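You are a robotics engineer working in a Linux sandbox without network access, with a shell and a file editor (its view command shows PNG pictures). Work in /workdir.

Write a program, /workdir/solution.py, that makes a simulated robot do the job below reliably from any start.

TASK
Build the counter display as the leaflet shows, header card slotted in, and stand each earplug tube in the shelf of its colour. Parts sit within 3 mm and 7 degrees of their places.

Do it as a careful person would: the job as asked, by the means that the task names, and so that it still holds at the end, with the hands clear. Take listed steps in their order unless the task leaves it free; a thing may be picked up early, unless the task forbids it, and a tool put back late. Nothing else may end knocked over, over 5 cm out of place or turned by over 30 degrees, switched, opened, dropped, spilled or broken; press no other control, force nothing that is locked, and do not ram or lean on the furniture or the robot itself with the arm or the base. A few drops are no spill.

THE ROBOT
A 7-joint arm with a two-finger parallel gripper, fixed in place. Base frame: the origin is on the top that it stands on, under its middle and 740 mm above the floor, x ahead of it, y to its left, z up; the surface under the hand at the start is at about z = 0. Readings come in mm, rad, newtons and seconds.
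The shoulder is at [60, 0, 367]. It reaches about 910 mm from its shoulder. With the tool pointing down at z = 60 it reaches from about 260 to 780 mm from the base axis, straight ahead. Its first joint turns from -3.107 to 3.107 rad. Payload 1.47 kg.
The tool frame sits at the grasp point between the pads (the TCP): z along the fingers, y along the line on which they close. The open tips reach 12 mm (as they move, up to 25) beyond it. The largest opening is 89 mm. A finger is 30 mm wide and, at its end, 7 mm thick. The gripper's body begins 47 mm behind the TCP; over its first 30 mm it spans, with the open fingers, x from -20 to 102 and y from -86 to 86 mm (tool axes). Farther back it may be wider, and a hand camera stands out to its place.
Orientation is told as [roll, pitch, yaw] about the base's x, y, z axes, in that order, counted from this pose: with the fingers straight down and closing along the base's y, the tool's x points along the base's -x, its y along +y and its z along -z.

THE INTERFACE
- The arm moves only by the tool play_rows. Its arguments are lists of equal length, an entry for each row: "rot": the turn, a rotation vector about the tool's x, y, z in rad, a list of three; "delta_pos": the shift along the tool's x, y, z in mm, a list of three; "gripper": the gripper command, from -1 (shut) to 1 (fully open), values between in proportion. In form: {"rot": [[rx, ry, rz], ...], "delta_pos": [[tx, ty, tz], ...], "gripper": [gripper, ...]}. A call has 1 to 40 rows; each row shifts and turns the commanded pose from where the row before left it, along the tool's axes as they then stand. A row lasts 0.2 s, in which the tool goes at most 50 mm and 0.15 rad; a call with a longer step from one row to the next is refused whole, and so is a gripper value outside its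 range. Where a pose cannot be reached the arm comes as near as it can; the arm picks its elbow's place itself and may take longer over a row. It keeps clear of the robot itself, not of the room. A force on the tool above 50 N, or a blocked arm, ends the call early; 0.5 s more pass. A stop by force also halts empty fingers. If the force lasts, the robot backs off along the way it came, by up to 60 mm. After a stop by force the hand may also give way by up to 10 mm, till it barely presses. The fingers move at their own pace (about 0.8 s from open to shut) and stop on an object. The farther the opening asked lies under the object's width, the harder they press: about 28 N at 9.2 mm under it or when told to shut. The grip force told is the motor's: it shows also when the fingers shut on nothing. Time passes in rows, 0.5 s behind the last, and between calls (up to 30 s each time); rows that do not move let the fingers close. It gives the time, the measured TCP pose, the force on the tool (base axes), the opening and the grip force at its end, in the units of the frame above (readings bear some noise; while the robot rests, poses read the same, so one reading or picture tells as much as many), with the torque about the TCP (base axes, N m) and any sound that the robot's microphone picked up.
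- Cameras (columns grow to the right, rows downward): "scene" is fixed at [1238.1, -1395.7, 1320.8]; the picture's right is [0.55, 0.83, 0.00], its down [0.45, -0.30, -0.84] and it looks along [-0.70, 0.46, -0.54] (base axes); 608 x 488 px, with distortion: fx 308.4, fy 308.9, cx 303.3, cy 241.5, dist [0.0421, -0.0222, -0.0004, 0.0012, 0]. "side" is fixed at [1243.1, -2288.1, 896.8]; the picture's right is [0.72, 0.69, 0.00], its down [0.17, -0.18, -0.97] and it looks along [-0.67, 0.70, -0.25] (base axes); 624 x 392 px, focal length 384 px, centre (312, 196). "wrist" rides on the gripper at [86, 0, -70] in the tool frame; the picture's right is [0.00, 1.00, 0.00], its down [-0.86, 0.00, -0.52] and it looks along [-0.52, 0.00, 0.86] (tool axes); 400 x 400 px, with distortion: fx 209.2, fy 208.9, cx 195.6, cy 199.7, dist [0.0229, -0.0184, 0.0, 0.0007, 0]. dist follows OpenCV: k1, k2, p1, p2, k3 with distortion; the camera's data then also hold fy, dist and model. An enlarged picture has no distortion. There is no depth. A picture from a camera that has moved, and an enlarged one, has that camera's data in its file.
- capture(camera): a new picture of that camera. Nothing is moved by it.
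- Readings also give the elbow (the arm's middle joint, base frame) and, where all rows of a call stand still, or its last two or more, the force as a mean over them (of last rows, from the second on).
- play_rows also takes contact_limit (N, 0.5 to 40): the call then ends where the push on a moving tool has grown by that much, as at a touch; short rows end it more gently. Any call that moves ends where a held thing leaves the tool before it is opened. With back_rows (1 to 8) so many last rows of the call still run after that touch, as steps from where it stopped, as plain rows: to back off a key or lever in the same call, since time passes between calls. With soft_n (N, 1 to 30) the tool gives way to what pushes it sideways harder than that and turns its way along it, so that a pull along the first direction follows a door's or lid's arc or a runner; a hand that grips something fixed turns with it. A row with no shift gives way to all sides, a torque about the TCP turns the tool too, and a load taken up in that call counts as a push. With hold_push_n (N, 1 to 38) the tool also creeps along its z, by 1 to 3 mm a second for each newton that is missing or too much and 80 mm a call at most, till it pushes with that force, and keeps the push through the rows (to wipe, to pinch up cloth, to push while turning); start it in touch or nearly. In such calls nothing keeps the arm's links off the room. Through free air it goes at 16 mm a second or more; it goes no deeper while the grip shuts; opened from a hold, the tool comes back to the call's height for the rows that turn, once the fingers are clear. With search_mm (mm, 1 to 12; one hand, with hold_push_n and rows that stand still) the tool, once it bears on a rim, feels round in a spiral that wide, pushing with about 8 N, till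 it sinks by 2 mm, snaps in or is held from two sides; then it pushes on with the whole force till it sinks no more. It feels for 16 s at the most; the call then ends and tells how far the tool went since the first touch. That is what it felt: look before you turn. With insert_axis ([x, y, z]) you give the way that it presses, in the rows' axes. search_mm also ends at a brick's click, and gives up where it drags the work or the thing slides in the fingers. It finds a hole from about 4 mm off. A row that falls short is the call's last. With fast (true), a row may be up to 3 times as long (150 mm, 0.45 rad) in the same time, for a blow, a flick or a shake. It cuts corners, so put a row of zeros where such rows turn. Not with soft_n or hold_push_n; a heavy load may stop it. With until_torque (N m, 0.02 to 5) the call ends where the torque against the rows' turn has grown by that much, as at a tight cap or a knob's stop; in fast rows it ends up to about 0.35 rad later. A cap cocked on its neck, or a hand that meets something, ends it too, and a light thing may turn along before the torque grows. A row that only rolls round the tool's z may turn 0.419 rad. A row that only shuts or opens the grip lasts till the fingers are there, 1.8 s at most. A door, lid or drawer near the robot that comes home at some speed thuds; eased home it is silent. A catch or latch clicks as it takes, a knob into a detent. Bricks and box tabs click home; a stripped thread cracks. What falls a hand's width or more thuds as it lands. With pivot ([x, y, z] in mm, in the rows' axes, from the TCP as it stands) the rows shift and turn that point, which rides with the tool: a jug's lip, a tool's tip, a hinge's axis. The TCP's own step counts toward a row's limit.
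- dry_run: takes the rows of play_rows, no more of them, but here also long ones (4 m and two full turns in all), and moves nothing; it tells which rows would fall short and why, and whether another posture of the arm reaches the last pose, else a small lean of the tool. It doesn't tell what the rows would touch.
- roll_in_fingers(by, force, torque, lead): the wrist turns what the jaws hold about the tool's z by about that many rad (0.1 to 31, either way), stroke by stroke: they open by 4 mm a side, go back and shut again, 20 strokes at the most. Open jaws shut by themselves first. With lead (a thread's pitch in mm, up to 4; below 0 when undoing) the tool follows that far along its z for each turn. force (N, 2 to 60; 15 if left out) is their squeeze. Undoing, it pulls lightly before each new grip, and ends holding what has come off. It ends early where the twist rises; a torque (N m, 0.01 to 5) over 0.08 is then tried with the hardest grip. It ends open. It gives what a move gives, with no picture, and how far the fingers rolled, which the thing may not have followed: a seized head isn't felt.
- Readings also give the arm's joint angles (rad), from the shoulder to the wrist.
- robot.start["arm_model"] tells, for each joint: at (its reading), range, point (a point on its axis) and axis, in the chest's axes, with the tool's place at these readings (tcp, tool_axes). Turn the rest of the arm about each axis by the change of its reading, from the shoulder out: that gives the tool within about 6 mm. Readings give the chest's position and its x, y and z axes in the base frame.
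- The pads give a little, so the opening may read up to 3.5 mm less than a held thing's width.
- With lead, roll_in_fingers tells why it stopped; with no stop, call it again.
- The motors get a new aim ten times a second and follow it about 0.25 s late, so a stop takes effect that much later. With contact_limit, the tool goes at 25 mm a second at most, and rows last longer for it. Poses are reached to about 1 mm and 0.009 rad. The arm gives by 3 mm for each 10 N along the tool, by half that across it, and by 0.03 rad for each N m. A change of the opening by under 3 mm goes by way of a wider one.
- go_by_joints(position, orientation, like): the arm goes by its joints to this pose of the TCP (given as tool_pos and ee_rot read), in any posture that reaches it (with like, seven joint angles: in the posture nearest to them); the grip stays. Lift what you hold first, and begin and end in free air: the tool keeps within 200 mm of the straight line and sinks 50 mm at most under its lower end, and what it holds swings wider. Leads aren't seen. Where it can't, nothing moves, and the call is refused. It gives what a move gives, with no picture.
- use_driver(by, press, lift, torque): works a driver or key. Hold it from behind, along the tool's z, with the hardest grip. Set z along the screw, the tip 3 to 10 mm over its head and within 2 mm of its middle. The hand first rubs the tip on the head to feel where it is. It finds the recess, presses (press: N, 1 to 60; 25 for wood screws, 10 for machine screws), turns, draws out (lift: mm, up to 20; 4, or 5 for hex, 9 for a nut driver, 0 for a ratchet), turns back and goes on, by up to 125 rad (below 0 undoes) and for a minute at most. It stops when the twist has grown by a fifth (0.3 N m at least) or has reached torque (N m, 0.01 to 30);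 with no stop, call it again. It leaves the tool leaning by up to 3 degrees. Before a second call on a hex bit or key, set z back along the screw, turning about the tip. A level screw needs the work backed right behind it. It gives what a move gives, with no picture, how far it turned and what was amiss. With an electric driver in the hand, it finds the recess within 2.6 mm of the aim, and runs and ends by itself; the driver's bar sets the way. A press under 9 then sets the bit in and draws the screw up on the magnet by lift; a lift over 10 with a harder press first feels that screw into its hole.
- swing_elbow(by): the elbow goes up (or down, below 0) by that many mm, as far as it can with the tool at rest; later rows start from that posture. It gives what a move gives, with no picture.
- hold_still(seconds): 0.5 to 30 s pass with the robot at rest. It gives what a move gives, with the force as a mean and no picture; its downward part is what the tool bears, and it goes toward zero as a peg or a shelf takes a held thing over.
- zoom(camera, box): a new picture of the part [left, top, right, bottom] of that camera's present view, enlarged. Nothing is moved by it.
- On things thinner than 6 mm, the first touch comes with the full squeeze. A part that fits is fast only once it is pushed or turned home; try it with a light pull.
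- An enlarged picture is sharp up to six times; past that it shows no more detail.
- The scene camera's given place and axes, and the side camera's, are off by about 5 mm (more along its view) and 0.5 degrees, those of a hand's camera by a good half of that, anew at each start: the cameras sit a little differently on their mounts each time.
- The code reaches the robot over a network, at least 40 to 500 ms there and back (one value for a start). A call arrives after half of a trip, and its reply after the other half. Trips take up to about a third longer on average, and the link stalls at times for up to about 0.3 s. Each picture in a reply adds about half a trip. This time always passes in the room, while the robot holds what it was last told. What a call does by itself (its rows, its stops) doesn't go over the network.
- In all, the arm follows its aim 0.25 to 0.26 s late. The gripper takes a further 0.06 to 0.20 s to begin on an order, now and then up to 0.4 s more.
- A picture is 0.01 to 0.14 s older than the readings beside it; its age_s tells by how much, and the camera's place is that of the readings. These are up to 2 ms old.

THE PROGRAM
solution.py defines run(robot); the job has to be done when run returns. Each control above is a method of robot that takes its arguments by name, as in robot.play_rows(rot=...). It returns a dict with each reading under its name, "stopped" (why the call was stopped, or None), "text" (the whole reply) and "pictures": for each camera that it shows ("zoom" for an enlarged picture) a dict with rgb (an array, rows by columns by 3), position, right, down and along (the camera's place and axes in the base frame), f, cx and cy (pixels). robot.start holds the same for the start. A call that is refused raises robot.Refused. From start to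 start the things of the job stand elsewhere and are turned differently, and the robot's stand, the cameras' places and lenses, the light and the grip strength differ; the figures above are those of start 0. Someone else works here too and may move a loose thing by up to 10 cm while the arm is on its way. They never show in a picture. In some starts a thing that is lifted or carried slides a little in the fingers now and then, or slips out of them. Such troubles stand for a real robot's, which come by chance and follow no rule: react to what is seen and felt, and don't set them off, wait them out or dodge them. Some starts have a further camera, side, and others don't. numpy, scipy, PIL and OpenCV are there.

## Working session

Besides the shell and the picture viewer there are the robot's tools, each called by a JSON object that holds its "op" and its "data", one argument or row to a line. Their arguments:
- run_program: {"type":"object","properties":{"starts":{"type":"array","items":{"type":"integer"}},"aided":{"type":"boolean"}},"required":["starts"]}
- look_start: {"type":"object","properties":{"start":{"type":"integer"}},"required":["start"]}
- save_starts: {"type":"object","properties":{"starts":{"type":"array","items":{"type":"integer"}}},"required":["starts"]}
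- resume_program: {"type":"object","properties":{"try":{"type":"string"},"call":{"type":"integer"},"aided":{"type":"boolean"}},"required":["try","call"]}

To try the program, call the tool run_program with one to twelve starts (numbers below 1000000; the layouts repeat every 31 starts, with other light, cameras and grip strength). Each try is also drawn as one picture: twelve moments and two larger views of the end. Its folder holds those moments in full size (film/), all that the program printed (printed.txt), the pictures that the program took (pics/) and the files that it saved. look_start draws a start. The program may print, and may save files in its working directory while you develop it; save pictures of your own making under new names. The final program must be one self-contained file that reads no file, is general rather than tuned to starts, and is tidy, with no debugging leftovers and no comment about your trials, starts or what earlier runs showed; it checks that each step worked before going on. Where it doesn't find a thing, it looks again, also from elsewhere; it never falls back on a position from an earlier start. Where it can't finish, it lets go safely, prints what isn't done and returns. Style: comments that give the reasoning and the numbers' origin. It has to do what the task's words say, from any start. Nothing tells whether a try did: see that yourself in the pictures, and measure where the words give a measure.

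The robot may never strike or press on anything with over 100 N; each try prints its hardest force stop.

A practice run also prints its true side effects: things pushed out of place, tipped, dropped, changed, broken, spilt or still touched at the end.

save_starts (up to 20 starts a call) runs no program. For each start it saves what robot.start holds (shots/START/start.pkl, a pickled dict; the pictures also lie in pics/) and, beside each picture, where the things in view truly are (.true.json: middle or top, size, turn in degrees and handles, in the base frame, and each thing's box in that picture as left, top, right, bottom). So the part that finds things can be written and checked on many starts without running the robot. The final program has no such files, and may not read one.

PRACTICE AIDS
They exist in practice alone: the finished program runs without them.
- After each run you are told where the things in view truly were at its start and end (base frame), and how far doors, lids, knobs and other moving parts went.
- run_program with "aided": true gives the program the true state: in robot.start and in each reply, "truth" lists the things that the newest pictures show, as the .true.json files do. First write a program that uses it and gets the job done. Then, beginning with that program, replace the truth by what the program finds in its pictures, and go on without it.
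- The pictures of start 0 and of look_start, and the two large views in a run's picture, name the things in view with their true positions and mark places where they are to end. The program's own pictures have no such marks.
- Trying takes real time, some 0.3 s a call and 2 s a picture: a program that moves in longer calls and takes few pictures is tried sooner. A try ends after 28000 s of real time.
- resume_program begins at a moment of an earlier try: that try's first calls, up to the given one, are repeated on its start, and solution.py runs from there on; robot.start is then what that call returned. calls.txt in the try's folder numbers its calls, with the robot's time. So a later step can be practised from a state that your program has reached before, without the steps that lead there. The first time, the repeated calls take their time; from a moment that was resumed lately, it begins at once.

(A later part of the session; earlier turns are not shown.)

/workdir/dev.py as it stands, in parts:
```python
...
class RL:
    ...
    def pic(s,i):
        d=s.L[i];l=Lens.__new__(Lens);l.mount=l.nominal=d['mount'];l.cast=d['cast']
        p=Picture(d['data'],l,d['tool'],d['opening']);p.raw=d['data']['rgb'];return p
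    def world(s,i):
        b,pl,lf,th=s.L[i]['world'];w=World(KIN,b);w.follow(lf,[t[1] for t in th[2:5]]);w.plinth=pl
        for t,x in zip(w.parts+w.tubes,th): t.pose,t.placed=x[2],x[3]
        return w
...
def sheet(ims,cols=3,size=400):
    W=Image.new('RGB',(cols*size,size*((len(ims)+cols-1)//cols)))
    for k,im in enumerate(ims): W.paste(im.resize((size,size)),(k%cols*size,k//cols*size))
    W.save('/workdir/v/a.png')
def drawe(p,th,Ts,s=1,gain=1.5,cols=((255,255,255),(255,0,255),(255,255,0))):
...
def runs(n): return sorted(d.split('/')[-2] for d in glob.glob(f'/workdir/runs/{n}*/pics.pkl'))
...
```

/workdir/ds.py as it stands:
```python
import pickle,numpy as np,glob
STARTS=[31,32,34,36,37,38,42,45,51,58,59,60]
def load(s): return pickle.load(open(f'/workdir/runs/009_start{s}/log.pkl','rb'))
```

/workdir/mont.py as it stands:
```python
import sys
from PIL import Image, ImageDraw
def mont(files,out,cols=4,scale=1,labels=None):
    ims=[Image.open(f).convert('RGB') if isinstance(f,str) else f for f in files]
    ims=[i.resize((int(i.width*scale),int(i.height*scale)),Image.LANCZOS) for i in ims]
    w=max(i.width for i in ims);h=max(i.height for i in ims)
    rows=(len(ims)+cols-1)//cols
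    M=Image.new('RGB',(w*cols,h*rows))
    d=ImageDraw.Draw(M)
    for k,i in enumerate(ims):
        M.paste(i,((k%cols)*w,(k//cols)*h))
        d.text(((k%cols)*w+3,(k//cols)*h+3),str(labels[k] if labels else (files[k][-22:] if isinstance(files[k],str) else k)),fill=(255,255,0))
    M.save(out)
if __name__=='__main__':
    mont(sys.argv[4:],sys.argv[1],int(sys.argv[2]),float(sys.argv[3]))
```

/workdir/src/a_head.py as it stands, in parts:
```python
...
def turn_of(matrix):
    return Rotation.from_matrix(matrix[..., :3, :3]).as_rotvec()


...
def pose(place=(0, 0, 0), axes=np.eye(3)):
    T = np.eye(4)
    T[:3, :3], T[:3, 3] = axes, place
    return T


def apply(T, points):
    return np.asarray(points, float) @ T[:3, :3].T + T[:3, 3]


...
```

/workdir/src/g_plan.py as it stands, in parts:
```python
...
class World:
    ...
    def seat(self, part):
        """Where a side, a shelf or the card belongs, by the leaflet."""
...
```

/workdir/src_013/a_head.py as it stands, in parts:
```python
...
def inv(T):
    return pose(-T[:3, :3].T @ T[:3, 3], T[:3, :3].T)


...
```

```bash
cd /workdir && cat src/i_build.py src/j_run.py src/z_dev.py
```

```text
# ---------------------------------------------------------------------------
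# Handling the parts
# ---------------------------------------------------------------------------
# Where a thing is aimed beside its place, miss after miss.  The chamfers take up 1.5 mm.
PECKS = np.array([(0, 0, 0), (0, 0, 0), (0, 2.2, 0), (0, -2.2, 0), (2.2, 0, 0), (-2.2, 0, 0)])


class Builder(Scout):
    def __init__(self, robot):
        super().__init__(robot)
        self.grasped = None  # how the held thing sat in the fingers when they closed
        self.aside = False  # whether the held thing is only to be put out of the way
        self.misses = 0     # how often it has not gone into its place
        self.stale = False  # whether something may have moved since the last survey
        self.doubted = []   # poses at which a close look did not show what a survey had found

    def look_again(self, thing, frame):
        """The thing's pose from close by, just before the grasp: someone may have moved it."""
        picture, hiding = self.picture(apply(frame, thing.corners)), self.world.hiding(thing)
        random, middle = np.random.default_rng(0), apply(frame, thing.marks.mean(0))
        spread = np.linspace(0, 1, 3000)[:, None]
        turns = spread * random.normal(0, 0.12, (3000, 1)) * EZ
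        if isinstance(thing, Tube) and frame[2, 2] > 0.99:  # an upright tube looks the same however it is turned
            turns *= 0
        guesses = moved(frame, spread * random.normal(0, 14, (3000, 3)) * [1, 1, 0], turns, middle)
        seen = EdgeSearch([picture], thing, hiding).best(guesses, 3.0, FLAT)
        if seen.share > thing.sure and (not thing.colour or coloured_share([picture], thing, seen.pose, hiding) > 0.6):
            return seen.pose
        if seen.sought < 25 or any(apart(thing, frame, T) < 6 for T in self.doubted):
            return frame
        self.doubted.append(frame)
        thing.lose()
        raise Failed(f"the {thing} is no longer where it was seen")

    def pick(self, thing, grasp, aside):
        """Takes the thing up, unless it turns out to lie so differently that the grasp needs planning anew."""
        arm, hold = self.arm, grasp.hold
        planned = grasp.frame @ grasp.approach
        self.world.failed.append(planned)
        arm.open_to(grasp.opening)
        self.travel(backed(planned))
        # The camera lies between the fingers' planes, so a plate held by its faces shows only its edge.
        thing.pose = grasp.frame if hold.width < 6 else self.look_again(thing, grasp.frame)
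        tool = thing.pose @ grasp.approach
        far, turned = gap(tool, planned)
        if far > 3 or turned > 0.08:
            self.world.failed.pop()
            return
        self.travel(backed(tool, 30))
        arm.move(tool, step=5, contact_limit=5)
        reached = gap(arm.tool, tool)[0] < 2.5
        if reached:
            arm.open_to(0)
        # The pads give, so the opening reads up to 3.5 mm less than the width.
        if not reached or not max(1.5, hold.width - 3.5) < arm.opening < hold.width + (1.5 if hold.square else 5):
            thing.lose()
            arm.open_to(grasp.opening)
            arm.move(backed(tool), step=15)
            raise Failed(f"the fingers did not get hold of the {thing}")
        self.hold = hold._replace(tool=hold.tool @ pose((inv(tool) @ arm.tool)[:3, 3] * [1, 0, 1]))
        self.held, self.grasped, self.aside, self.misses, arm.holding = thing, self.hold, aside, 0, arm.opening
        heights = np.arange(LIFT, 140, 20)
        clear = self.moving_boxes().clearance([raised(arm.aim, h) for h in heights], self.obstacles(), 3) > 2
        arm.move(raised(arm.aim, heights[clear.argmax()]), step=7)
        self.world.failed.pop()

    def look_in_hand(self):
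        """Measures how the thing sits in the fingers.

        When the grip fails for a moment, the thing falls a little and swings between the pads."""
        thing, tool, random, count = self.held, self.arm.tool, np.random.default_rng(0), 30000
        edgeways = self.hold.width < 6
        if self.arm.opening > self.hold.width + 1.5:  # it has rolled and wedges the fingers apart
            self.hold = self.hold._replace(square=False)
        if edgeways and thing is self.world.card:
            return
        expected, grip, closing = tool @ inv(self.hold.tool), apply(tool, (0, 0, 12)), tool[:3, 1]
        down = unit(closing[2] * closing - EZ)
        # Where the pads grip only a narrow strip, it can also roll about that.
        strip, rolls = (tool[:3, 0], 0.0) if edgeways or isinstance(thing, Tube) else (expected[:3, 0], 1.0)
        swing, roll = random.standard_cauchy((2, count, 1))
        shifts = random.exponential(6, (count, 1)) * down + np.cross(random.laplace(0, 2, (count, 3)), closing)
        guesses = moved(expected, shifts, thing.swing * swing * closing + 0.04 * rolls * roll * strip,
                        grip + random.normal(0, 7, (count, 3)))
        guesses[0] = expected
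        pads = apply(tool, grid((-14, -5, 5, 14), [0], tip_reach(self.hold.width) - np.array([0, 15]))).reshape(-1, 3)

        def unlikeliness(poses):
            motions = poses @ inv(expected)
            turned, shift = np.linalg.norm(turn_of(motions), axis=1), placed(motions, grip[None])[:, 0] - grip
            fall = np.maximum(shift @ down, 0)
            stray = np.linalg.norm(shift - np.outer(fall, down), axis=1) / (1 + 8 * turned)
            outside = np.maximum(thing.boxes.distance(placed(inv(poses), pads)).min((1, 2)), 0)
            return (3 * np.log1p(turned / 0.03) + 1.5 * np.log1p(fall / 2) + 3 * np.log1p(stray ** 2)
                    + (shift @ closing / 0.6) ** 2 + outside ** 2)

        edges = thing.edges
        if edgeways:  # only the short edges across a side's steps tell anything
            edges = edges[np.abs(edges[:, 3]) > 0.9] * np.append(np.ones(14), 2).astype(np.float32)
        points = placed(guesses[:12], edges[:, :3]).reshape(-1, 3)
        picture = self.picture(points[(points - grip) @ tool[:3, 0] > 0] if edgeways else points)
        seen = EdgeSearch([picture], thing, edges=edges).best(guesses, 2.0, (1, 0.3, 1, rolls, 1, 0),
                                                              np.column_stack([strip, closing, np.cross(strip, closing)]), unlikeliness)
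        if apart(thing, seen.pose, expected) > (1.5 if isinstance(thing, Tube) else 2.5):  # less is the picture's own error
            self.hold = self.hold._replace(tool=inv(seen.pose) @ tool)

    def choose_place(self, final=True):
        """The thing's seat, else a free spot; if it can't be laid down properly, it is lowered as it hangs."""
        thing, world = self.held, self.world
        hanging = lies(thing, TOOL_DOWN @ self.hold.tool[:3, :3].T, 30)
        place, _ = world.best_place(thing, self.hold, world.seats(thing) if final and not self.aside else None,
                                    lambda: world.spots(thing, LIES[type(thing)] * final + hanging), world.solids(thing))
        if place is None:
            raise Failed(f"there is no place for the {thing} as it is held")
        return place

    def put(self, place):
        """Sets the held thing down there, unless it has slid so far that the place has to be chosen anew."""
        arm, thing, world, before = self.arm, self.held, self.world, self.hold.tool
        world.failed.append(place.pose @ before)
        peck = world.board[:3, :3] @ PECKS[self.misses % len(PECKS)]
        self.travel(shifted(place.pose @ before, 3 * peck + (thing.depth + 30) * EZ))
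        self.look_in_hand()
        far, turned = gap(before, self.hold.tool)
        if far > 4 or turned > 0.08 or (place.final and not self.hold.square):
            world.failed.pop()
            return
        tool = shifted(place.pose @ self.hold.tool, peck)
        above = raised(tool, thing.depth + 12)
        self.travel(above)
        touched = arm.move(raised(tool, -10), step=3, contact_limit=4)
        if place.within < np.inf and not (touched and -6 < self.press_home(tool) < place.within):
            if arm.tool[2, 3] < tool[2, 3]:  # it hangs higher than the picture seemed to show
                self.hold = self.grasped
            arm.move(raised(arm.aim, max(0, above[2, 3] + 18 - arm.aim[2, 3])), step=7)
            self.check_display([self.picture()])
            self.misses += 1
            if self.misses % len(PECKS) == 0:
                raise Failed(f"the {thing} did not go into its place")
            world.failed.pop()
            return
        world.failed.pop()
        self.let_go(place.pose)
        if place.final:
            thing.placed = True
            self.inspect(thing)
        else:  # it may roll, turn or topple
            thing.lose()
            self.stale = True

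    def press_home(self, tool):
        """A push takes the thing over the chamfers.  Tells how far above its place it stays."""
        arm = self.arm
        left = arm.tool[2, 3] - tool[2, 3]
        while left > 1.2:
            arm.play([arm.aim], rest=5, hold_push_n=12, insert_axis=(-EZ @ arm.aim[:3, :3]).tolist())
            arm.play([], rest=1)
            before, left = left, arm.tool[2, 3] - tool[2, 3]
            if before - left < 4.5:  # the arm's own give is 3.6 mm
                break
        return left

    def let_go(self, T):
        """The fingers open as wide as there is room for, and draw back along themselves."""
        arm, thing, width = self.arm, self.held, self.hold.width
        roomy = hand_boxes(min(width + SLACKS[0], FULL_OPENING)).clearance([raised(arm.aim, 2)], self.world.solids(thing), 3)[0] > 2
        thing.pose, thing.last, self.held = T, T, None
        arm.open_to(width + SLACKS[not roomy])
        arm.move(backed(raised(arm.aim, 1), 30), step=8)
        arm.move(backed(arm.aim, BACK_OFF - 30))

    def check_display(self, pictures):
        """The plinth has play between its corner blocks and the shelves on their tabs: measures them anew."""
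        world = self.world
        carried = self.moving_boxes().at(self.arm.tool) if self.held else NOTHING
        self.check_plinth(pictures, world.hiding(self.held) + carried)
        for shelf in world.shelves:
            if shelf.placed:
                seen = EdgeSearch(pictures, shelf, world.hiding(shelf, self.held) + carried).best(shelf.pose, 1.5, FLAT)
                if seen.share > shelf.sure and seen.sought > 200 and apart(shelf, seen.pose, world.seat(shelf)) < 3.5:
                    motion = seen.pose @ inv(shelf.pose)
                    for thing in [shelf] + world.tubes:
                        if thing.placed and thing.colour == shelf.colour:
                            thing.pose = motion @ thing.pose

    def inspect(self, *things):
        """Looks at the display from the front and confirms that these things sit as they should."""
        world = self.world
        self.arm.open_to(FULL_OPENING)
        pictures = self.views(world.board, [((0, -160, 280), (0, 0, 70))],
                              around=apply(world.board, np.vstack([block(-150, 150, -130, 0, 11, 20), (0, 57, 150)])))
        if not pictures:
            raise Failed("the hand can't get in front of the display")
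        self.check_display(pictures)
        for thing in [thing for thing in things if not self.sits(thing)]:
            seat = thing.pose
            self.look_closely(thing)
            if thing.pose is None or apart(thing, thing.pose, seat) > 4:
                thing.placed = False
            else:
                thing.pose = seat
        if amiss := [thing for thing in things if not thing.placed]:
            raise Failed(f"the {amiss[0]} does not sit in its place")

    def sits(self, thing):
        """Whether its edges show at its seat: within the task's 3 mm and the picture's own error."""
        picture = self.picture(apply(thing.pose, thing.corners))
        seen = EdgeSearch([picture], thing, self.world.hiding(thing)).best(thing.pose, 2.0, FLAT)
        return seen.share > 0.55 * thing.sure and apart(thing, seen.pose, thing.pose) < 5


# ---------------------------------------------------------------------------
# The job
# ---------------------------------------------------------------------------
def next_move(world):
    """What to take next, by which grasp, and whether it is only to be put aside; None when all is done.

    The leaflet's order is: sides, shelves from the bottom up, card, tubes."""
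    steps = [world.sides, *([part] for part in world.shelves + [world.card]), world.tubes]
    wanted = next(filter(None, ([thing for thing in step if not thing.placed] for step in steps)), None)
    if not wanted:
        return None
    known = [thing for thing in wanted if thing.pose is not None]
    if not known or (wanted[0] in world.sides and len(known) < len(wanted)):
        raise Failed(f"the {wanted[0]} was not found")
    for thing in world.in_the_way(known[0]) if known[0] in world.parts else ():
        if grasp := world.plan(thing, aside=True):
            return thing, grasp, True
    for thing in known:
        if grasp := world.plan(thing):
            return thing, grasp, False
    # Nothing can be grasped as things stand, so the neighbour that is in the way goes first.
    for thing in known:
        near = sorted((other for other in world.loose() if other is not thing),
                      key=lambda other: thing.boxes.at(thing.pose).distance(other.pose[:3, 3]).min())[:4]
        for count, other in enumerate(near, 1):
            if world.plan(thing, without=near[:count]) and (grasp := world.plan(other, aside=True)):
                return other, grasp, True
    for thing in known:
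        thing.lose()
    raise Failed(f"there is no way to grasp the {known[0]}")


def build(builder):
    builder.get_bearings()
    world, troubles = builder.world, collections.Counter()
    for _ in range(200):  # 15 things take two steps each if all goes well
        try:
            if builder.held:
                builder.put(builder.choose_place())
            elif builder.stale:
                builder.survey()
                builder.stale = False
            elif move := next_move(world):
                builder.pick(*move)
            else:
                return builder.inspect(world.card, *world.tubes)
        except Failed as trouble:
            if isinstance(trouble, Dropped):
                builder.held.last = builder.arm.tool @ inv(builder.hold.tool)
                builder.held.lose()
                builder.held = None
            builder.stale = builder.stale or not builder.held
            troubles[str(trouble)] += 1
            if troubles[str(trouble)] > 5 or troubles.total() > 20:
                raise
            print(f"Trying again: {trouble}.")
    raise Failed("it took too many attempts")


def give_up(builder):
    """Lays down what is in the hand, takes the hand clear and tells what is left to do."""
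    world = builder.world
    try:
        for _ in range(4):
            if builder.held:
                builder.put(builder.choose_place(final=False))
        if world:
            builder.views(world.board, [((0, -100, 390), (0, 0, 0))])
    except Failed as trouble:
        print(f"While clearing the hand: {trouble}.")
    missing = [str(thing) for thing in world.parts + world.tubes if not thing.placed] if world else []
    print("Not in place:", ", ".join(missing) or "everything")


def run(robot):
    builder = Builder(robot)
    try:
        build(builder)
        print("The display is built and filled.")
    except Failed as trouble:
        print(f"Stopped: {trouble}.")
        give_up(builder)


# ---- development only ----
import pickle, time, traceback
SABOTAGE = []
_run = run
def run(robot):
    log = open('log.txt', 'w'); PICS = []; state = {'stack': [], 'n': 0}
    np.set_printoptions(precision=1, suppress=True, linewidth=200)
    def say(*a):
        b = state.get('b')
        print(f"{b.arm.reply['t']:6.0f}" if b else '', *a, file=log, flush=True)
    def B(T):
        w = state['b'].world
        if T is None: return None
        L = inv(w.board) @ T
        return f"{L[:3,3]} tilt{np.degrees(np.arccos(np.clip(abs(L[2,2]),0,1))):.0f}{'v' if L[2,2]<0 else ''} yaw{np.degrees(np.arctan2(L[1,0],L[0,0])):.0f}"
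    class R:
        start = robot.start; Refused = robot.Refused
        def __getattr__(s, n):
            def f(**k):
                try: r = getattr(robot, n)(**k)
                except robot.Refused as e: say('   REFUSED', n, str(e)[:20], np.round(state['b'].arm.joints, 2).tolist(), np.round(k.get('like', 0), 2).tolist(), np.round(state['b'].arm.tool[:3,3]), np.round(k.get('position', 0))); raise
                state['n'] += 1
                if r.get('t', 0) > 2000: raise RuntimeError('too long')
                if n == 'zoom': state['zoom'] = r
                if 'hold_push_n' in k: say('    push', str(r['stopped'])[17:50], 'z', round(r['tool_pos'][2] - state['z'], 1), 'F', r['force'])
                elif (r.get('stopped') and 'as was asked' not in r['stopped']) or 'sound' in r['text']:
                    say('   ', n, {x: y for x, y in k.items() if x in ('contact_limit',)}, str(r.get('stopped'))[:110], r.get('sound', ''), 'op', r.get('opening'), 'F', r.get('force'))
                if 'tool_pos' in r: state['z'] = r['tool_pos'][2]
                return r
            return f
    def truth_of(T, th):
        kind = type(th).__name__
        tr = [t for t in state['zoom'].get('truth') or [] if kind.lower() in t['name']]
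        if not tr or T is None: return ''
        c = apply(T, {'Tube': (0, 0, 3.5), 'Side': (0, 0, 65), 'Card': (0, 0, 40), 'Shelf': (0, 0, 0)}[kind])
        t = min(tr, key=lambda t: np.linalg.norm(t['centre'] - c))
        return f"[err {(c - t['centre']) @ state['b'].world.board[:3,:3]} tilt {np.degrees(np.arccos(np.clip(T[2,2],-1,1))):.0f}/{t.get('tilt')}]"
    def wrap(cls, name, after=None, before=None):
        old = getattr(cls, name)
        def new(self, *a, **k):
            if isinstance(self, Scout): state['b'] = self
            x = before(self, *a, **k) if before else None
            state['stack'].append(name)
            try: r = old(self, *a, **k)
            finally: state['stack'].pop()
            if after: after(self, r, x, *a, **k)
            return r
        setattr(cls, name, new)
    def pic(s, p, x, *a, **k):
        z = state['zoom']; w = s.world; state['fit'] = None
        PICS.append(dict(tag='/'.join(state['stack']), data=z['pictures']['zoom'], tool=p.tool, opening=s.arm.opening, truth=z.get('truth'), t=s.arm.reply['t'], n=state['n'],
                         held=s.held and (w.parts + w.tubes).index(s.held), hold=s.held and s.hold.tool, mount=s.lens.mount, cast=s.lens.cast,
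                         world=w and (w.board, w.plinth, w.leaflet, [(type(t).__name__, t.colour, t.pose, t.placed) for t in w.parts + w.tubes])))
    wrap(Scout, 'picture', pic)
    wrap(EdgeSearch, 'best', lambda s, r, *a, **k: state.update(fit=r))
    g = globals(); oldplausible = g['plausible']
    def plausible2(thing, seen, hiding):
        r = oldplausible(thing, seen, hiding); state['fit'] = seen
        if not r or not thing.colour: say('  plausible', thing, r, fs(), f'{seen.score:.0f}', B(seen.pose))
        return r
    g['plausible'] = plausible2
    def fs(): f = state.get('fit'); return f"#{len(PICS)-1} " + (f"{f.share:.2f}/{f.sought:.0f}" if f else '')
    for n in ('get_bearings', 'survey'): wrap(Scout, n)
    wrap(Builder, 'inspect'); wrap(Builder, 'put')
    wrap(Scout, 'look_closely', lambda s, r, x, t: say('  close', t, fs(), B(t.pose), truth_of(t.pose, t)))
    wrap(Scout, 'locate', lambda s, r, x, p: say('LOCATE', len(p), '; '.join(f"{t} {B(t.pose)}" for t in s.world.shelves + s.world.tubes if not t.placed)))
    def picked(s, r, x, thing, *a):
        say('  picked', s.arm.opening if s.held else 'NO')
        if s.held and SABOTAGE and isinstance(thing, SABOTAGE[0][0]):
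            if SABOTAGE[0][1] > 0: SABOTAGE[0] = (SABOTAGE[0][0], SABOTAGE[0][1] - 1); return
            SABOTAGE.pop(0); rng = np.random.default_rng(int(abs(s.world.board[0, 3]) * 1000)); a = s.arm
            spin = s.hold.width > 20
            a.move(shifted(a.aim, rng.uniform(0, 25) * EZ + rng.normal(0, 8, 3) * [1, 1, 0]) @ pose(axes=turn(rng.normal(0, 1, 3) * [.25 + .3 * spin, .1, .15])))
            a.holding = None; a.grip = 1.0; a.play([a.aim], rest=5); a.move(raised(a.aim, 60)); say('  SABOTAGE')
            raise Dropped('sabotage')
    wrap(Builder, 'pick', picked,
         lambda s, t, gr, aside: say('PICK', t, B(t.pose), 'tool', B(gr.frame @ gr.approach), f"cost {gr.cost:.1f} open {gr.opening:.0f}", 'askew' * (not gr.hold.square), 'aside' * aside, 'call', state['n']))
    wrap(Builder, 'look_again', lambda s, r, x, t, f: say('  again', fs(), (r - f)[:3, 3], truth_of(r, t)))
    def inhand(s, r, x):
        T = s.arm.tool @ inv(s.hold.tool); E = s.arm.tool @ inv(x)
        say('  inhand', fs(), 'used', (T - E)[:3, 3] @ s.arm.tool[:3, :3], f"{np.degrees(gap(T,E)[1]):.1f}", 'op', s.arm.opening, truth_of(T, s.held))
    wrap(Builder, 'look_in_hand', inhand, lambda s: s.hold.tool)
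    wrap(Builder, 'choose_place', lambda s, r, x, **k: say('PUT', s.held, 'final' if r.final else 'spot', B(r.pose), 'tool', B(r.pose @ s.hold.tool), 'MISS%d' % s.misses if s.misses else ''))
    wrap(Builder, 'press_home', lambda s, r, x, tool: say(f'  home {x:.1f}', (s.arm.tool - tool)[:3, 3] @ s.world.board[:3, :3]), lambda s, tool: s.arm.tool[2, 3] - tool[2, 3])
    wrap(Builder, 'sits', lambda s, r, x, t: say('  sits', t, r, fs(), f"{apart(t, state['fit'].pose, t.pose):.1f}", truth_of(t.pose, t), 'plinth', B(s.world.plinth)[:16]))
    oldlocate = Scout.locate
    def locked(s, p):
        import fcntl, os
        while True:
            for k in range(3):
                fd = os.open(f'/tmp/locate{k}.lock', os.O_CREAT | os.O_RDWR, 0o666)
                try: fcntl.flock(fd, fcntl.LOCK_EX | (fcntl.LOCK_NB if k < 2 else 0)); break
                except OSError: os.close(fd)
            break
        state['fd'] = fd
        try: return oldlocate(s, p)
        finally: unlock()
    def unlock():
        import os
        if state.get('fd') is not None: os.close(state.pop('fd'))
    Scout.locate = locked
    oldprint = print
    def pr(*a, **k):
        if 'file' in k: return oldprint(*a, **k)
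        say('!!!!', *a)
        if not a[0].startswith('Trying'): oldprint(*a)
    g['print'] = pr
    t0 = time.process_time()
    try: _run(R())
    except Exception: traceback.print_exc(file=log); oldprint('CRASH', traceback.format_exc()[-300:])
    say('cpu', round(time.process_time() - t0), 'calls', state['n'], 'pics', len(PICS))
    pickle.dump(PICS, open('pics.pkl', 'wb')); log.close()
```

```bash
cd /workdir && cat dev.py lg.sh summ.py feas.py t.py; ls runs | tail -12
```

```text
import os;os.environ["OPENBLAS_NUM_THREADS"]="1"
import glob,pickle,numpy as np,sys,time
from PIL import Image
from mont import mont
from ds import *
for _f in sorted(glob.glob('/workdir/src/[a-s]_*.py')): exec(compile(open(_f).read(),_f,'exec'))
np.set_printoptions(precision=2,suppress=True,linewidth=170)
def toolof(r): return pose(r["tool_pos"], Rotation.from_euler("xyz", r["ee_rot"]).as_matrix() @ TOOL_DOWN)
def pics(s):
    LOG,TR,B,st=load(s);lens=Lens(st['pictures']['wrist'],toolof(st))
    P=[Picture(l[2],lens,toolof(l[1]),l[1]['opening']) for l in LOG]
    for p,l in zip(P,LOG): p.tag=l[0];p.raw=l[2]['rgb']
    lens.balance(P[:3])
    return P,TR,B,lens
def classes(p):
    o=np.repeat(p.rgb.mean(2,keepdims=True),3,2)*0.6
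    for n,c in (('wood',(200,160,60)),('red',(255,0,0)),('green',(0,255,0)),('blue',(40,80,255))):
        m=p.feature(n)[...,None];o=o*(1-m)+m*np.array(c)
    return o
def draw(p,shapes=(),T=np.eye(4),s=2,gain=1.4,img=None,col=(255,255,255),cover=None):
    im=np.clip((p.rgb if img is None else img)*gain,0,255).astype(np.uint8)
    if cover is not None: im[p.depths(cover)<300]//=2
    im=cv2.resize(im,None,fx=s,fy=s,interpolation=cv2.INTER_CUBIC)
    for f,c in shapes:
        pts,n=p.outline(apply(T,c),1.0)
        for u in (p.project(pts)[0]+.5)*s-.5:
            u=np.round(u).astype(int)
            if (u>=0).all() and (u<400*s).all(): im[u[1],u[0]]=col
    return Image.fromarray(im)

def bc(*s): return Boxes.of(s).corners()[0]
def dims(sets,feature,span,reach=1.5):
    """sets: list of (pictures,T,hiding); refine the six faces of a box"""
    span=np.array(span,float)
    for it,rc in enumerate((reach*2,reach,reach)):
        A=[];b=[]
        for P,T,hid in sets:
            for p in P:
                if not hasattr(p,'cov'): p.cov=p.depths(hid)
                pts,out=p.outline(apply(T,bc(*span)),1.0)
                if not len(pts): continue
                px,d=p.project(pts);ok=p.read(p.cov,px,0)>d-4
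                if not ok.any(): continue
                pts,out,px,d=pts[ok],out[ok],px[ok],d[ok]
                f=p.edges(feature,px,out,max(2,rc*p.f/d.mean()))
                pl=unit(np.column_stack([out,-((out*(px-p.centre)).sum(1)+f)/p.f]));loc=apply(inv(p.camera),pts)
                own=pl@p.camera[:3,:3].T@T[:3,:3];l=apply(inv(T),pts)
                J=np.stack([own[:,k//2]*(np.abs(l[:,k//2]-span[k])<1e-4) for k in range(6)],1)
                g=np.isfinite(f);w=1/np.hypot(.5*d/p.f,.15)
                A.append((J*w[:,None])[g]);b.append(((pl*loc).sum(1)*w)[g])
        A=np.concatenate(A);b=np.concatenate(b);x=np.zeros(6)
        for _ in range(8):
            w=1/(1+((b+A@x)/1.5)**2)**2
            x=-np.linalg.solve(A.T*w@A+np.eye(6)*3,A.T@(w*b))
        span+=x
    return span,np.median(np.abs(b+A@x)),len(b)
def orth(p,T,O,U,V,ur,vr,s=4,grid=10,gain=1.3):
    import ortho as o
    C=inv(T)@p.camera
    return o.ortho(dict(position=C[:3,3],right=C[:3,0],down=C[:3,1],along=C[:3,2],f=p.f,cx=p.centre[0]+.5,cy=p.centre[1]+.5,rgb=p.raw),O,U,V,ur,vr,s,grid,gain)
class RL:
    def __init__(s,run):
        s.L=pickle.load(open(glob.glob(f'/workdir/runs/{run}*/pics.pkl')[0],'rb'))
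    def pic(s,i):
        d=s.L[i];l=Lens.__new__(Lens);l.mount=l.nominal=d['mount'];l.cast=d['cast']
        p=Picture(d['data'],l,d['tool'],d['opening']);p.raw=d['data']['rgb'];return p
    def world(s,i):
        b,pl,lf,th=s.L[i]['world'];w=World(KIN,b);w.follow(lf,[t[1] for t in th[2:5]]);w.plinth=pl
        for t,x in zip(w.parts+w.tubes,th): t.pose,t.placed=x[2],x[3]
        return w
    def held(s,i):
        w=s.world(i);d=s.L[i];return (w.parts+w.tubes)[d['held']],d['tool']@inv(d['hold'])
def sheet(ims,cols=3,size=400):
    W=Image.new('RGB',(cols*size,size*((len(ims)+cols-1)//cols)))
    for k,im in enumerate(ims): W.paste(im.resize((size,size)),(k%cols*size,k//cols*size))
    W.save('/workdir/v/a.png')
def drawe(p,th,Ts,s=1,gain=1.5,cols=((255,255,255),(255,0,255),(255,255,0))):
    im=np.clip(p.rgb*gain,0,255).astype(np.uint8);im=cv2.resize(im,None,fx=s,fy=s,interpolation=cv2.INTER_CUBIC)
    for T,col in zip(Ts,cols):
        e=th.edges;eye=apply(inv(T),p.camera[:3,3])
        f=sum(((eye-e[:,:3])*n).sum(1)>0 for n in (e[:,6:9],e[:,9:12]));e=e[(f>=e[:,12])&(f<=e[:,13])]
        for k in (-.25,.25):
          for u in (p.project(apply(T,e[:,:3]+k*e[:,3:6]*e[:,14:]))[0]+.5)*s-.5:
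            u=np.round(u).astype(int)
            if (u>=0).all() and (u<400*s).all(): im[u[1],u[0]]=col
    return Image.fromarray(im)
CEN={'Tube': (0, 0, 3.5), 'Side': (0, 0, 65), 'Card': (0, 0, 40), 'Shelf': (0, 0, 0)}
def terr(d,th,T):
    k=type(th).__name__;tr=[t for t in d['truth'] or [] if k.lower() in t['name']]
    if not tr: return np.full(3,np.nan),np.nan,np.nan
    c=apply(T,CEN[k]);t=min(tr,key=lambda t:np.linalg.norm(t['centre']-c))
    return c-t['centre'],np.degrees(np.arccos(np.clip(T[2,2],-1,1))),t.get('tilt') or 0
def runs(n): return sorted(d.split('/')[-2] for d in glob.glob(f'/workdir/runs/{n}*/pics.pkl'))
KIN=Kinematics(pickle.load(open('/workdir/shots/0/start.pkl','rb')))
def why(w,th):
    solids=w.solids(th);frames=th.alike(th.pose)
    for H in HOLDS[type(th)]:
        tools=(frames[:,None]@H.tools).reshape(-1,4,4)
        lean=np.arccos(np.clip(-tools[:,2,2],-1,1));tools=tools[lean<1.05];lean=lean[lean<1.05]
        if not len(tools): continue
        wd=H.width;op=min(89,H.span+8)
        room=np.min([hand_boxes(g).clearance(raised(P,2),solids+ROBOT_BOXES.grown(10),8) for P,g in ((tools,wd),(tools,op),(backed(tools,25),op),(backed(tools),op),(raised(tools,LIFT),wd))],0)
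        h=np.min([hand_boxes(g).clearance(tools,w.floor+solids,3) for g in (wd,op)],0)
        ok=np.all([w.kinematics.inverse(P)[1] for P in (tools,backed(tools),raised(tools,LIFT))],0)
        good=(room>1.5)&(h>-.5)&ok
        print('  w',wd,'room %.1f'%room.max(),((room>1.5)&(h>-.5)).sum(),good.sum(),np.unique(lean[good].round(2)),end=';')
    print()
#!/bin/bash
# lg.sh RUN START T0 T1 [width]
cut -c1-${5:-170} /workdir/runs/$1_start$2/log.txt | sed 's/  */ /g; s/tilt0 //g; s/\[ /[/g' | awk -v a=$3 -v b=$4 '$1>=a && $1<=b'
import sys,glob,re
# summ.py RUN : one block of anomalies per start
for d in sorted(glob.glob(f'/workdir/runs/{sys.argv[1]}*')):
    try: L=open(d+'/log.txt').read().split('\n')
    except Exception: print(d,'no log');continue
    s=int(d.split('start')[1]);o=[]
    for l in L:
        l=re.sub(' +',' ',l.strip())
        if '!!!!' in l: o.append(l.replace('!!!! ','').replace('Trying again: ','').replace('the ','')[:90])
        elif 'REFUSED' in l or 'Error' in l or 'play_rows' in l or 'go_by' in l: o.append(l[:150])
    print(f'{s} (L{s%31})',f"srch{sum('pushsearch' in l for l in L)}",' | '.join(o),L[-2:][0].strip()[-28:])
from dev import *
import json
def world(i):
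    th={}
    for f in glob.glob(f'shots/{i}/pics/*.true.json'):
        for t in json.load(open(f))['things']: th[(t['name'],tuple(t['centre']))]=t
    th=list(th.values());s=pickle.load(open(f'shots/{i}/start.pkl','rb'))
    h=[t for t in th if t['name'] in('display plinth','display board','header card')][0]
    B=level(0,0,np.radians(h['yaw']));B[:2,3]=np.array(h['centre'][:2])-(B[:2,:2]@([-210,112] if h['name']=='header card' else [0,0]))
    l=[t for t in th if t['name']=='display leaflet']
    L=level(*l[0]['centre'][:2],np.radians(l[0]['yaw']))@level(0,-77,0) if l else B@level(0,174,0)
    w=World(Kinematics(s),B);w.follow(L,COLOURS)
    sh=[t for t in th if t['name']=='display shelf'];tu=[t for t in th if t['name']=='earplug tube']
    for S,t in zip(w.shelves,sh):
        S.pose=level(*t['centre'][:2],np.radians(t['yaw']),t['centre'][2]-.5*(t['centre'][2] in(8,19)));a=np.radians(t.get('tilt',0))
        if a>0:
            opts=[S.pose@pose(axes=turn(e*a*g)) for g in(1,-1) for e in((EX,) if a>.2 else (EY,))]
            S.pose=max(opts,key=lambda T:S.boxes.clearance([T],w.floor+w.solids(*w.shelves))[0])
    for S,t in zip(w.tubes,tu):
        a=np.radians(t.get('tilt',0));S.pose=level(*t['centre'][:2],np.radians(t['yaw']),t['centre'][2])
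        if a>1.5: S.pose=S.pose@pose(axes=turn(EY*a*np.random.choice([1,-1])))
        elif a>0: S.pose=pose(S.pose[:3,3],B[:3,:3]@turn(-EX*a))
        S.pose=S.pose@pose((0,0,-3.5))
    return w
def desc(w,T):
    return f"{np.round(apply(inv(w.board),T[:3,3])).astype(int)} l{np.arccos(min(1,-T[2,2])):.2f}".replace('  ',' ').replace('  ',' ')
def chain(w,th,lim=1.2,n=4):
    o=[]
    for k in range(n):
        t0=time.time();g=w.plan(th)
        if g is None: o.append(f'NONE {th} {np.round(apply(inv(w.board),th.pose[:3,3]))}');return o,False
        pl,c=w.best_place(th,g.hold,w.seats(th),lambda:w.spots(th,LIES[type(th)]),w.solids(th))
        if g.cost>lim: o.append(f"{th} {desc(w,g.frame@g.approach)} c{g.cost:.1f} o{g.opening:.0f}>{'F' if pl.final else 'S'} {desc(w,pl.pose@g.hold.tool)} {time.time()-t0:.0f}s")
        th.pose=pl.pose if pl.final or np.isfinite(pl.within) else w.resting(th,pl.pose)
        if pl.final:
            th.placed=True
            if th in w.tubes: th.pose=pose(th.pose[:3,3],w.board[:3,:3])
            return o,True
    return o+['LOOP'],False
if __name__=='__main__':
  for i in [int(a) for a in sys.argv[1:]] or range(31):
    np.random.seed(i);w=world(i);o=[];t0=time.time()
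    for th in w.parts+w.tubes:
        if th.pose is None: continue
        x,ok=chain(w,th,3.5);o+=x
        if not ok: th.pose=w.seats(th)[0][0];th.placed=True
    print(i,round(time.time()-t0),' | '.join(o),flush=True)
from dev import *
class A:
    kinematics=KIN
    def jump(s,T,q): print('   jump',T[:3,3].round(),q.round(2))
def trial(run,i,kind,k,lift=35):
    r=RL(run);w=r.world(i);d=r.L[i];s=Builder.__new__(Builder);s.world=w;s.arm=a=A()
    th=min([t for t in w.loose() if isinstance(t,kind)],key=lambda t:np.linalg.norm(t.pose[:3,3]-backed(d['tool'],-55)[:3,3]))
    tool=backed(d['tool'],-55);s.held=th;s.hold=Hold(inv(th.pose)@tool,k,True);a.opening=k;s.aside=False
    a.aim=raised(tool,lift);a.joints=KIN.inverse(a.aim)[0][0]
    pl=s.choose_place();tg=raised(pl.pose@s.hold.tool,th.depth+30)
    mv,ob=s.moving_boxes(),s.obstacles()
    print(run,'start',a.joints.round(2),'goal',KIN.inverse(tg)[0][0].round(2))
    for n,T in (('start',a.aim),('goal',tg)):
        Ts=np.array([raised(T,h) for h in (0,25,55,90,140,200)]);q,ok=KIN.inverse(Ts)
        print(n,mv.clearance(Ts,ob,15).round(1),ok,q[:,6].round(2),q[:,2].round(2),mv.clearance(KIN.forward(q)[0],ob,15).round(1))
        print('  between',[round(mv.clearance(KIN.forward(np.linspace(q[0],x,30))[0],ob,15).min(),1) for x in q])
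    try: s.travel(tg)
    except Failed as e: print(e)
trial('015_start107',81,Tube,18);trial('015_start112',30,Shelf,34);trial('015_start104',38,Shelf,34)
r=RL('015_start104');th,T=r.held(39);th2,T2=r.held(40)
print([t for t in r.L[40]['truth'] if 'shelf' in t['name']][-1],T2[:3,3], KIN.inverse(r.L[39]['tool'])[0])
sheet([drawe(r.pic(39),th,[T]),drawe(r.pic(40),th2,[T2])])
014_start98
014_start99
015_start104
015_start107
015_start112
015_start117
015_start120
015_start121
015_start94
015_start96
015_start98
015_start99
```

```bash
cd /workdir && cut -c1-210 runs/015_start104/log.txt | tail -45
```

```text
   182   home 3.0 [0.8 0.5 2.4]
   192   sits side True #26 0.36/704 0.7 [err [ 0.1 -0.3  0.1] tilt 0/0] plinth [0.3 0.5 0.1] ti
   192 PICK side [-250.    0.   11.] tilt0 yaw0 tool [-250.    17.    91.6] tilt0v yaw-90 cost 0.9 open 18   call 130
   213   picked 5.1
   213 PUT side final [-74.7   0.3  16.1] tilt0 yaw0 tool [-74.7  16.5  96.7] tilt0v yaw-90 
   226   inhand #27 0.43/205 used [0. 0. 0.] 0.0 op 5.1 [err [0.4 0.1 0.2] tilt 0/0]
   231   home -0.2 [ 0.  -0.2 -0.2]
   241   sits side True #29 0.43/772 0.6 [err [0.1 0.2 0.1] tilt 0/0] plinth [0.3 0.5 0.1] ti
   241 PICK red shelf [245.5  24.7  18.5] tilt0 yaw6 tool [249.1  25.1  40.4] tilt9v yaw6 cost 0.2 open 47   call 161
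   250   again #30 0.54/531 [-0.4  0.2  0. ] [err [ 0.1  0.4 -0.5] tilt 0/0]
   257   picked 33.8
   257 PUT red shelf final [  0.4 -45.5  47.6] tilt0 yaw0 tool [  4.5 -45.5  69.2] tilt9v yaw0 
   263   inhand #31 0.45/422 used [0. 0. 0.] 0.0 op 33.8 [err [ 0.3  0.5 -0. ] tilt 0/0]
   269   home -1.6 [-0.3 -0.2 -1.6]
   281   sits red shelf True #33 0.42/788 0.4 [err [-0.1 -0.8  0.6] tilt 0/0] plinth [0.5 0.2 0.1] ti
   281 PICK green shelf [225.7 100.3  18.5] tilt0 yaw0 tool [222.  100.3  40.4] tilt9v yaw0 cost 0.1 open 47   call 190
   290   again #34 0.48/571 [0.1 0.1 0. ] [err [ 0.2  0.5 -0.5] tilt 0/0]
   296   picked 34.2
   296 PUT green shelf final [ 0.5 -7.8 72.6] tilt0 yaw-180 tool [ 4.1 -7.8 95.1] tilt9v yaw-180 
   304   inhand #35 0.47/429 used [0. 0. 0.] 0.0 op 34.2 [err [-0.5  0.5 -0.3] tilt 0/0]
   310   home -1.3 [ 0.4  0.7 -1.3]
   321   sits green shelf True #37 0.50/785 1.7 [err [0.2 1.1 0.6] tilt 0/0] plinth [0.4 1.3 0.1] ti
   321 PICK blue shelf [225.2 -40.   18.5] tilt0 yaw-180 tool [225.2 -40.   38.4] tilt0v yaw-180 cost 0.0 open 47   call 219
   329   again #38 0.50/546 [-0.3  0.2  0. ] [err [-0.2 -0.2 -0.5] tilt 0/0]
   335   picked 34.2
   335 PUT blue shelf final [ 0.4 31.3 97.6] tilt0 yaw0 tool [  0.4  31.3 117.4] tilt0v yaw0 
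   335 !!!! Trying again: there is no free way.
   335 PUT blue shelf final [ 0.4 31.3 97.6] tilt0 yaw-180 tool [  0.4  31.3 117.4] tilt0v yaw-180 
   341   inhand #39 0.48/410 used [0. 0. 0.] 0.0 op 34.2 [err [ 0.2 -0.4 -0.3] tilt 0/0]
   345     push  z -1.1 F [-1.0, 0.0, 10.7]
   348   home 34.3 [ 4.5  8.4 33.1]
   350 PUT blue shelf final [ 0.4 31.3 97.6] tilt0 yaw-180 tool [  0.4  31.3 117.4] tilt0v yaw-180 MISS1
   350 !!!! Trying again: there is no free way.
   350 PUT blue shelf final [ 0.4 31.3 97.6] tilt0 yaw0 tool [  0.4  31.3 117.4] tilt0v yaw0 MISS1
   350 !!!! Trying again: there is no free way.
   350 PUT blue shelf final [ 0.4 31.3 97.6] tilt0 yaw-180 tool [  0.4  31.3 117.4] tilt0v yaw-180 MISS1
   350 !!!! Trying again: there is no free way.
   350 PUT blue shelf final [ 0.4 31.3 97.6] tilt0 yaw0 tool [  0.4  31.3 117.4] tilt0v yaw0 MISS1
   350 !!!! Trying again: there is no free way.
   350 PUT blue shelf final [ 0.4 31.3 97.6] tilt0 yaw-180 tool [  0.4  31.3 117.4] tilt0v yaw-180 MISS1
   350 !!!! Stopped: there is no free way.
   350 PUT blue shelf spot [255.   77.   18.5] tilt0 yaw30 tool [255.   77.   38.3] tilt0v yaw30 MISS1
   350 !!!! While clearing the hand: there is no free way.
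   350 !!!! Not in place: blue shelf, header card, blue tube, blue tube, blue tube, green tube, green tube, green tube, red tube, red tube, red tube
   350 cpu 47 calls 242 pics 41
```

```bash
cd /workdir && grep -n "card" runs/015_start121/log.txt | cut -c1-200 | head -8; ./lg.sh 015 121 395 470 200 | head -30; for r in runs/01[35]*/log.txt; do grep -A8 "PUT header card final" $r | grep -E "home|sits" | sed 's/  */ /g' | cut -c1-100 | tr '\n' '|'; echo; done
```

```text
39:   370 PICK header card [-210.  112.   11.] tilt0 yaw0 tool [-210.   112.    91.5] tilt0v yaw-0 cost 0.0 open 16   call 224
41:   388 PUT header card final [ 1.6 57.5 94.1] tilt0 yaw-0 tool [  2.4  57.5 175. ] tilt0v yaw-0 
45:   416   sits header card False #40 0.13/370 7.3 [err [ -4.1  -0.7 -11.9] tilt 0/0] plinth [0.9 0.6 0.1] ti
46:   431   plausible header card False #43 0.27/1582 307 [  4.9  58.8 104.9] tilt1 yaw-0
47:   431   close header card #43 0.27/1582 None 
48:   431 !!!! Trying again: the header card does not sit in its place.
50:   468   plausible header card True #51 0.21/3901 508 [  8.4 -95.4  86.6] tilt31v yaw-0
51:   491   plausible header card True #54 0.14/2064 134 [   6.3 -105.9   83.4] tilt23v yaw-0
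 400 push z -0.2 F [-1.4, -2.0, 12.3]
 404 home 11.7 [2.7 1.7 11.4]
 416 sits header card False #40 0.13/370 7.3 [err [-4.1 -0.7 -11.9] tilt 0/0] plinth [0.9 0.6 0.1] ti
 431 plausible header card False #43 0.27/1582 307 [4.9 58.8 104.9] tilt1 yaw-0
 431 close header card #43 0.27/1582 None 
 431 !!!! Trying again: the header card does not sit in its place.
 453 REFUSED go_by_joints it found no way ther [-0.89, -0.44, -0.14, 2.56, 0.49, 1.19, -2.05] [-1.13, -0.81, 0.0, 2.85, 0.47, 1.31, -2.08] [302. -207. 310.] [235. -139. 286.]
 468 plausible header card True #51 0.21/3901 508 [8.4 -95.4 86.6] tilt31v yaw-0
 338 home True -0.4 [-0.3 -0.1 -0.4]| 347 sits #31 header card True [ 0.5 56. 94.1] tilt0 yaw0 [err [ 1. -0.5 0.1] tilt 0/0] plinth [ 0.7|
 391 home True 0.1 [0.1 0.3 0.1]| 400 sits #47 header card True [ 0.3 57.3 94.1] tilt0 yaw-0 [err [-0.1 0.1 0.2] tilt 0/0] plinth [0.|
 294 home True 6.5 [1.8 1.6 2.3]| 303 sits #31 header card True [ 0.1 57.3 94.1] tilt0 yaw0 [err [-0.9 -1.7 0.1] tilt 0/0] plinth [0.|


 392 home True -0.3 [-0.3 0.1 -0.3]| 400 sits #48 header card True [ 0.5 55.9 94.1] tilt0 yaw0 [err [ 0.5 -0.1 0.1] tilt 0/0] plinth [ 0|

 310 home True -0.4 [ 0.8 0.8 -0.4]| 319 sits #30 header card True [-0.2 55.1 94.1] tilt0 yaw0 [err [-1. -0.9 0.1] tilt 0/0] plinth [ 0.|
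 466 home True -0.0 [ 0.9 0.1 -0. ]| 476 sits #45 header card True [ 0.3 55.8 94.1] tilt0 yaw0 [err [-0.8 -0.3 0.2] tilt 0/0] plinth [ 0|
 426 home True -0.1 [ 0.2 0.1 -0.1]| 437 sits #37 header card True [ 0.7 57. 94.1] tilt0 yaw0 [err [-0.2 0.7 0.1] tilt 0/0] plinth [ 0.7|
 419 home True 29.5 [ 2.3 1.1 -0.5]| 428 sits #43 header card True [-0.2 56.7 94.2] tilt0 yaw1 [err [-0.5 -0.5 0.1] tilt 0/0] plinth [ 0|


 340 home 0.0 [0.4 0.4 0. ]| 351 sits header card True #39 0.47/452 1.3 [err [-0.9 0.4 0.1] tilt 0/0] plinth [ 0.2 -0.8 0.1]|

 354 home -0.3 [ 0.7 -0.1 -0.3]| 365 sits header card True #34 0.46/379 0.9 [err [-0.9 -0.1 0.1] tilt 0/0] plinth [ 0.2 -0.9 0.1]|
 356 home 0.1 [-0.7 -0.4 0.1]| 365 sits header card True #40 0.49/355 1.1 [err [0.9 0.1 0.1] tilt 0/0] plinth [ 0. -1.7 0.1]|
 404 home 11.7 [ 2.7 1.7 11.4]| 416 sits header card False #40 0.13/370 7.3 [err [ -4.1 -0.7 -11.9] tilt 0/0] plinth [0.9 0.6 0.1] |
 576 home -0.0 [ 0.9 0.2 -0. ]| 588 sits header card True #50 0.47/411 0.2 [err [-0.1 -0.7 0.2] tilt 0/0] plinth [ 0. -0.5 0.1]|
 661 home -0.2 [-0.1 0.1 -0.2]| 675 sits header card True #65 0.48/455 0.6 [err [-0.7 0.4 0.1] tilt 0/0] plinth [0.7 0.3 0.1] ti|
 521 home 0.1 [0.3 0.2 0.1]| 531 sits header card True #52 0.47/399 0.3 [err [-0.4 0.1 0.1] tilt 0/0] plinth [-0.2 -1.2 0.1]|
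 712 home -0.3 [-0.2 0.1 -0.3]| 722 sits header card True #76 0.49/363 0.6 [err [0.6 0. 0.1] tilt 0/0] plinth [-0.1 -0.6 0.2]|
```

```bash
cd /workdir && cat > t.py <<'E'
from dev import *
for run in runs('015'):
    r=RL(run)
    idx=[i for i,d in enumerate(r.L) if d['world'] and d['world'][3][4][3] and not d['world'][3][5][3] and 'inspect' in d['tag']]
    if not idx: continue
    i=idx[-1];w=r.world(i);Bi=inv(w.board)
    o=[]
    for t in r.L[i-1]['truth']:
        if any(k in t['name'] for k in ('side','plinth')) or ('shelf' in t['name'] and t['centre'][2]>90): o.append(f"{t['name'][8:12]} {apply(Bi,t['centre'])[:2].round(1)} t{t.get('tilt',0)} y{(t['yaw']-np.degrees(turn_of(w.board)[2])+90)%180-90:.1f}")
    print(run[9:],o,'| model plinth',apply(Bi,w.plinth[:3,3])[:2].round(1),np.degrees(turn_of(Bi@w.plinth)[2]).round(1),'shelf',apply(Bi,w.shelves[2].pose[:3,3])[:2].round(1),'card',apply(Bi,w.seat(w.card)[:3,3])[:2].round(1))
r=RL('015_start121')
sheet([drawe(r.pic(i),r.world(i).card,[]) for i in (39,40,41,42,43,38)])
E
python3 t.py
```

```text
Traceback (most recent call last):
  File "/workdir/t.py", line 4, in <module>
    idx=[i for i,d in enumerate(r.L) if d['world'] and d['world'][3][4][3] and not d['world'][3][5][3] and 'inspect' in d['tag']]
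                                                       ~~~~~~~~~~~~~^^^
IndexError: list index out of range
```

View /workdir/v/a.png

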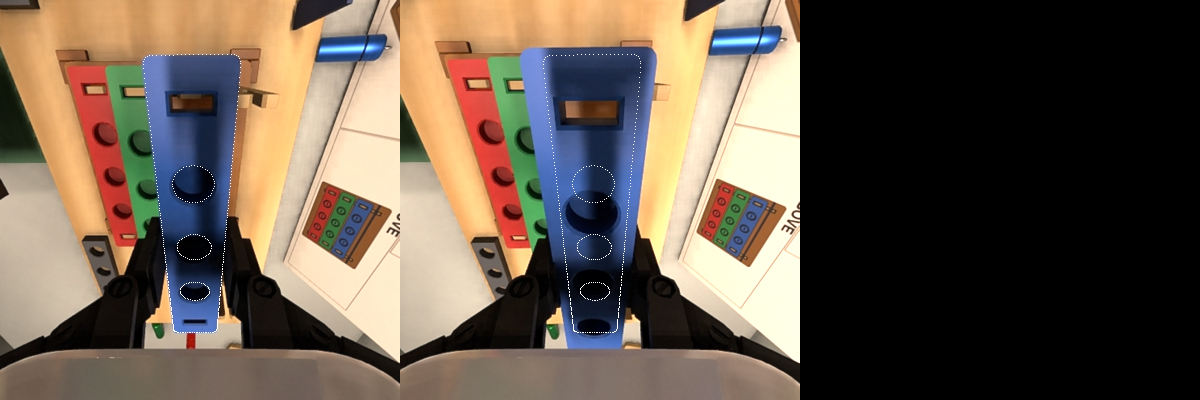

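```bash
cd /workdir && sed -i "s/if d\['world'\] and d\['world'\]\[3\]\[4\]/if d['world'] and d['world'][3] and d['world'][3][4]/" t.py && python3 t.py
```

```text
107 ['side [-74.4  -0.8] t0 y-0.0', 'side [76.2 -0.1] t0 y-0.0', 'shel [-0.2 29.6] t0 y-0.0', 'plin [ 0.5 -0.8] t0 y-0.0'] | model plinth [ 0.8 -1.3] 0.5 shelf [ 0.  28.4] card [ 0.3 55.7]
117 ['side [-75.1  -0.8] t0 y0.0', 'side [74.9 -0.7] t0 y0.0', 'shel [ 0.9 30.3] t0 y0.0', 'plin [-0.1  0.3] t0 y0.0'] | model plinth [ 0.1 -0.9] 0.1 shelf [ 0.9 28.7] card [ 0.  56.1]
120 ['side [-75.   -0.8] t0 y0.0', 'side [75.  -0.7] t0 y0.0', 'shel [-0.  29.2] t0 y0.0', 'plin [ 0.  -0.8] t0 y0.0'] | model plinth [ 0.1 -1.2] 0.1 shelf [-0.5 28.4] card [-0.1 55.8]
121 ['side [-74.1   1.8] t0 y-0.1', 'side [76.5  0.8] t0 y-0.1', 'shel [ 1.6 30.6] t0 y-0.1', 'plin [0.1 1. ] t0 y-0.1'] | model plinth [1.3 0.5] -0.3 shelf [ 2.  29.9] card [ 1.6 57.5]
94 ['side [-75.    0.1] t0 y0.0', 'side [75.   0.2] t0 y0.0', 'shel [-0.1 30.2] t0 y0.0', 'plin [-0.   0.2] t0 y0.0'] | model plinth [ 0.4 -0.6] 0.2 shelf [ 0.7 28.7] card [ 0.3 56.4]
96 ['side [-74.4  -0.1] t0 y0.1', 'side [75.6  0. ] t0 y0.1', 'shel [ 0.5 30. ] t0 y0.1', 'plin [0.6 1. ] t0 y0.1'] | model plinth [ 0.1 -0.3] -0.1 shelf [-0.  29.5] card [ 0.2 56.7]
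98 ['side [-74.8   0.4] t0 y0.1', 'side [75.1  0.6] t0 y0.1', 'shel [ 0.1 30.2] t0 y0.1', 'plin [-0.6 -0.2] t0 y0.1'] | model plinth [-0.4 -1.3] 0.1 shelf [ 0.7 28.7] card [-0.5 55.7]
99 ['side [-74.9  -0.7] t0 y0.0', 'side [75.1 -0.6] t0 y0.0', 'shel [-0.9 29.3] t0 y0.0', 'plin [ 0.1 -0.7] t0 y0.0'] | model plinth [ 0.  -0.5] 0.2 shelf [-0.4 29.1] card [-0.2 56.5]
```

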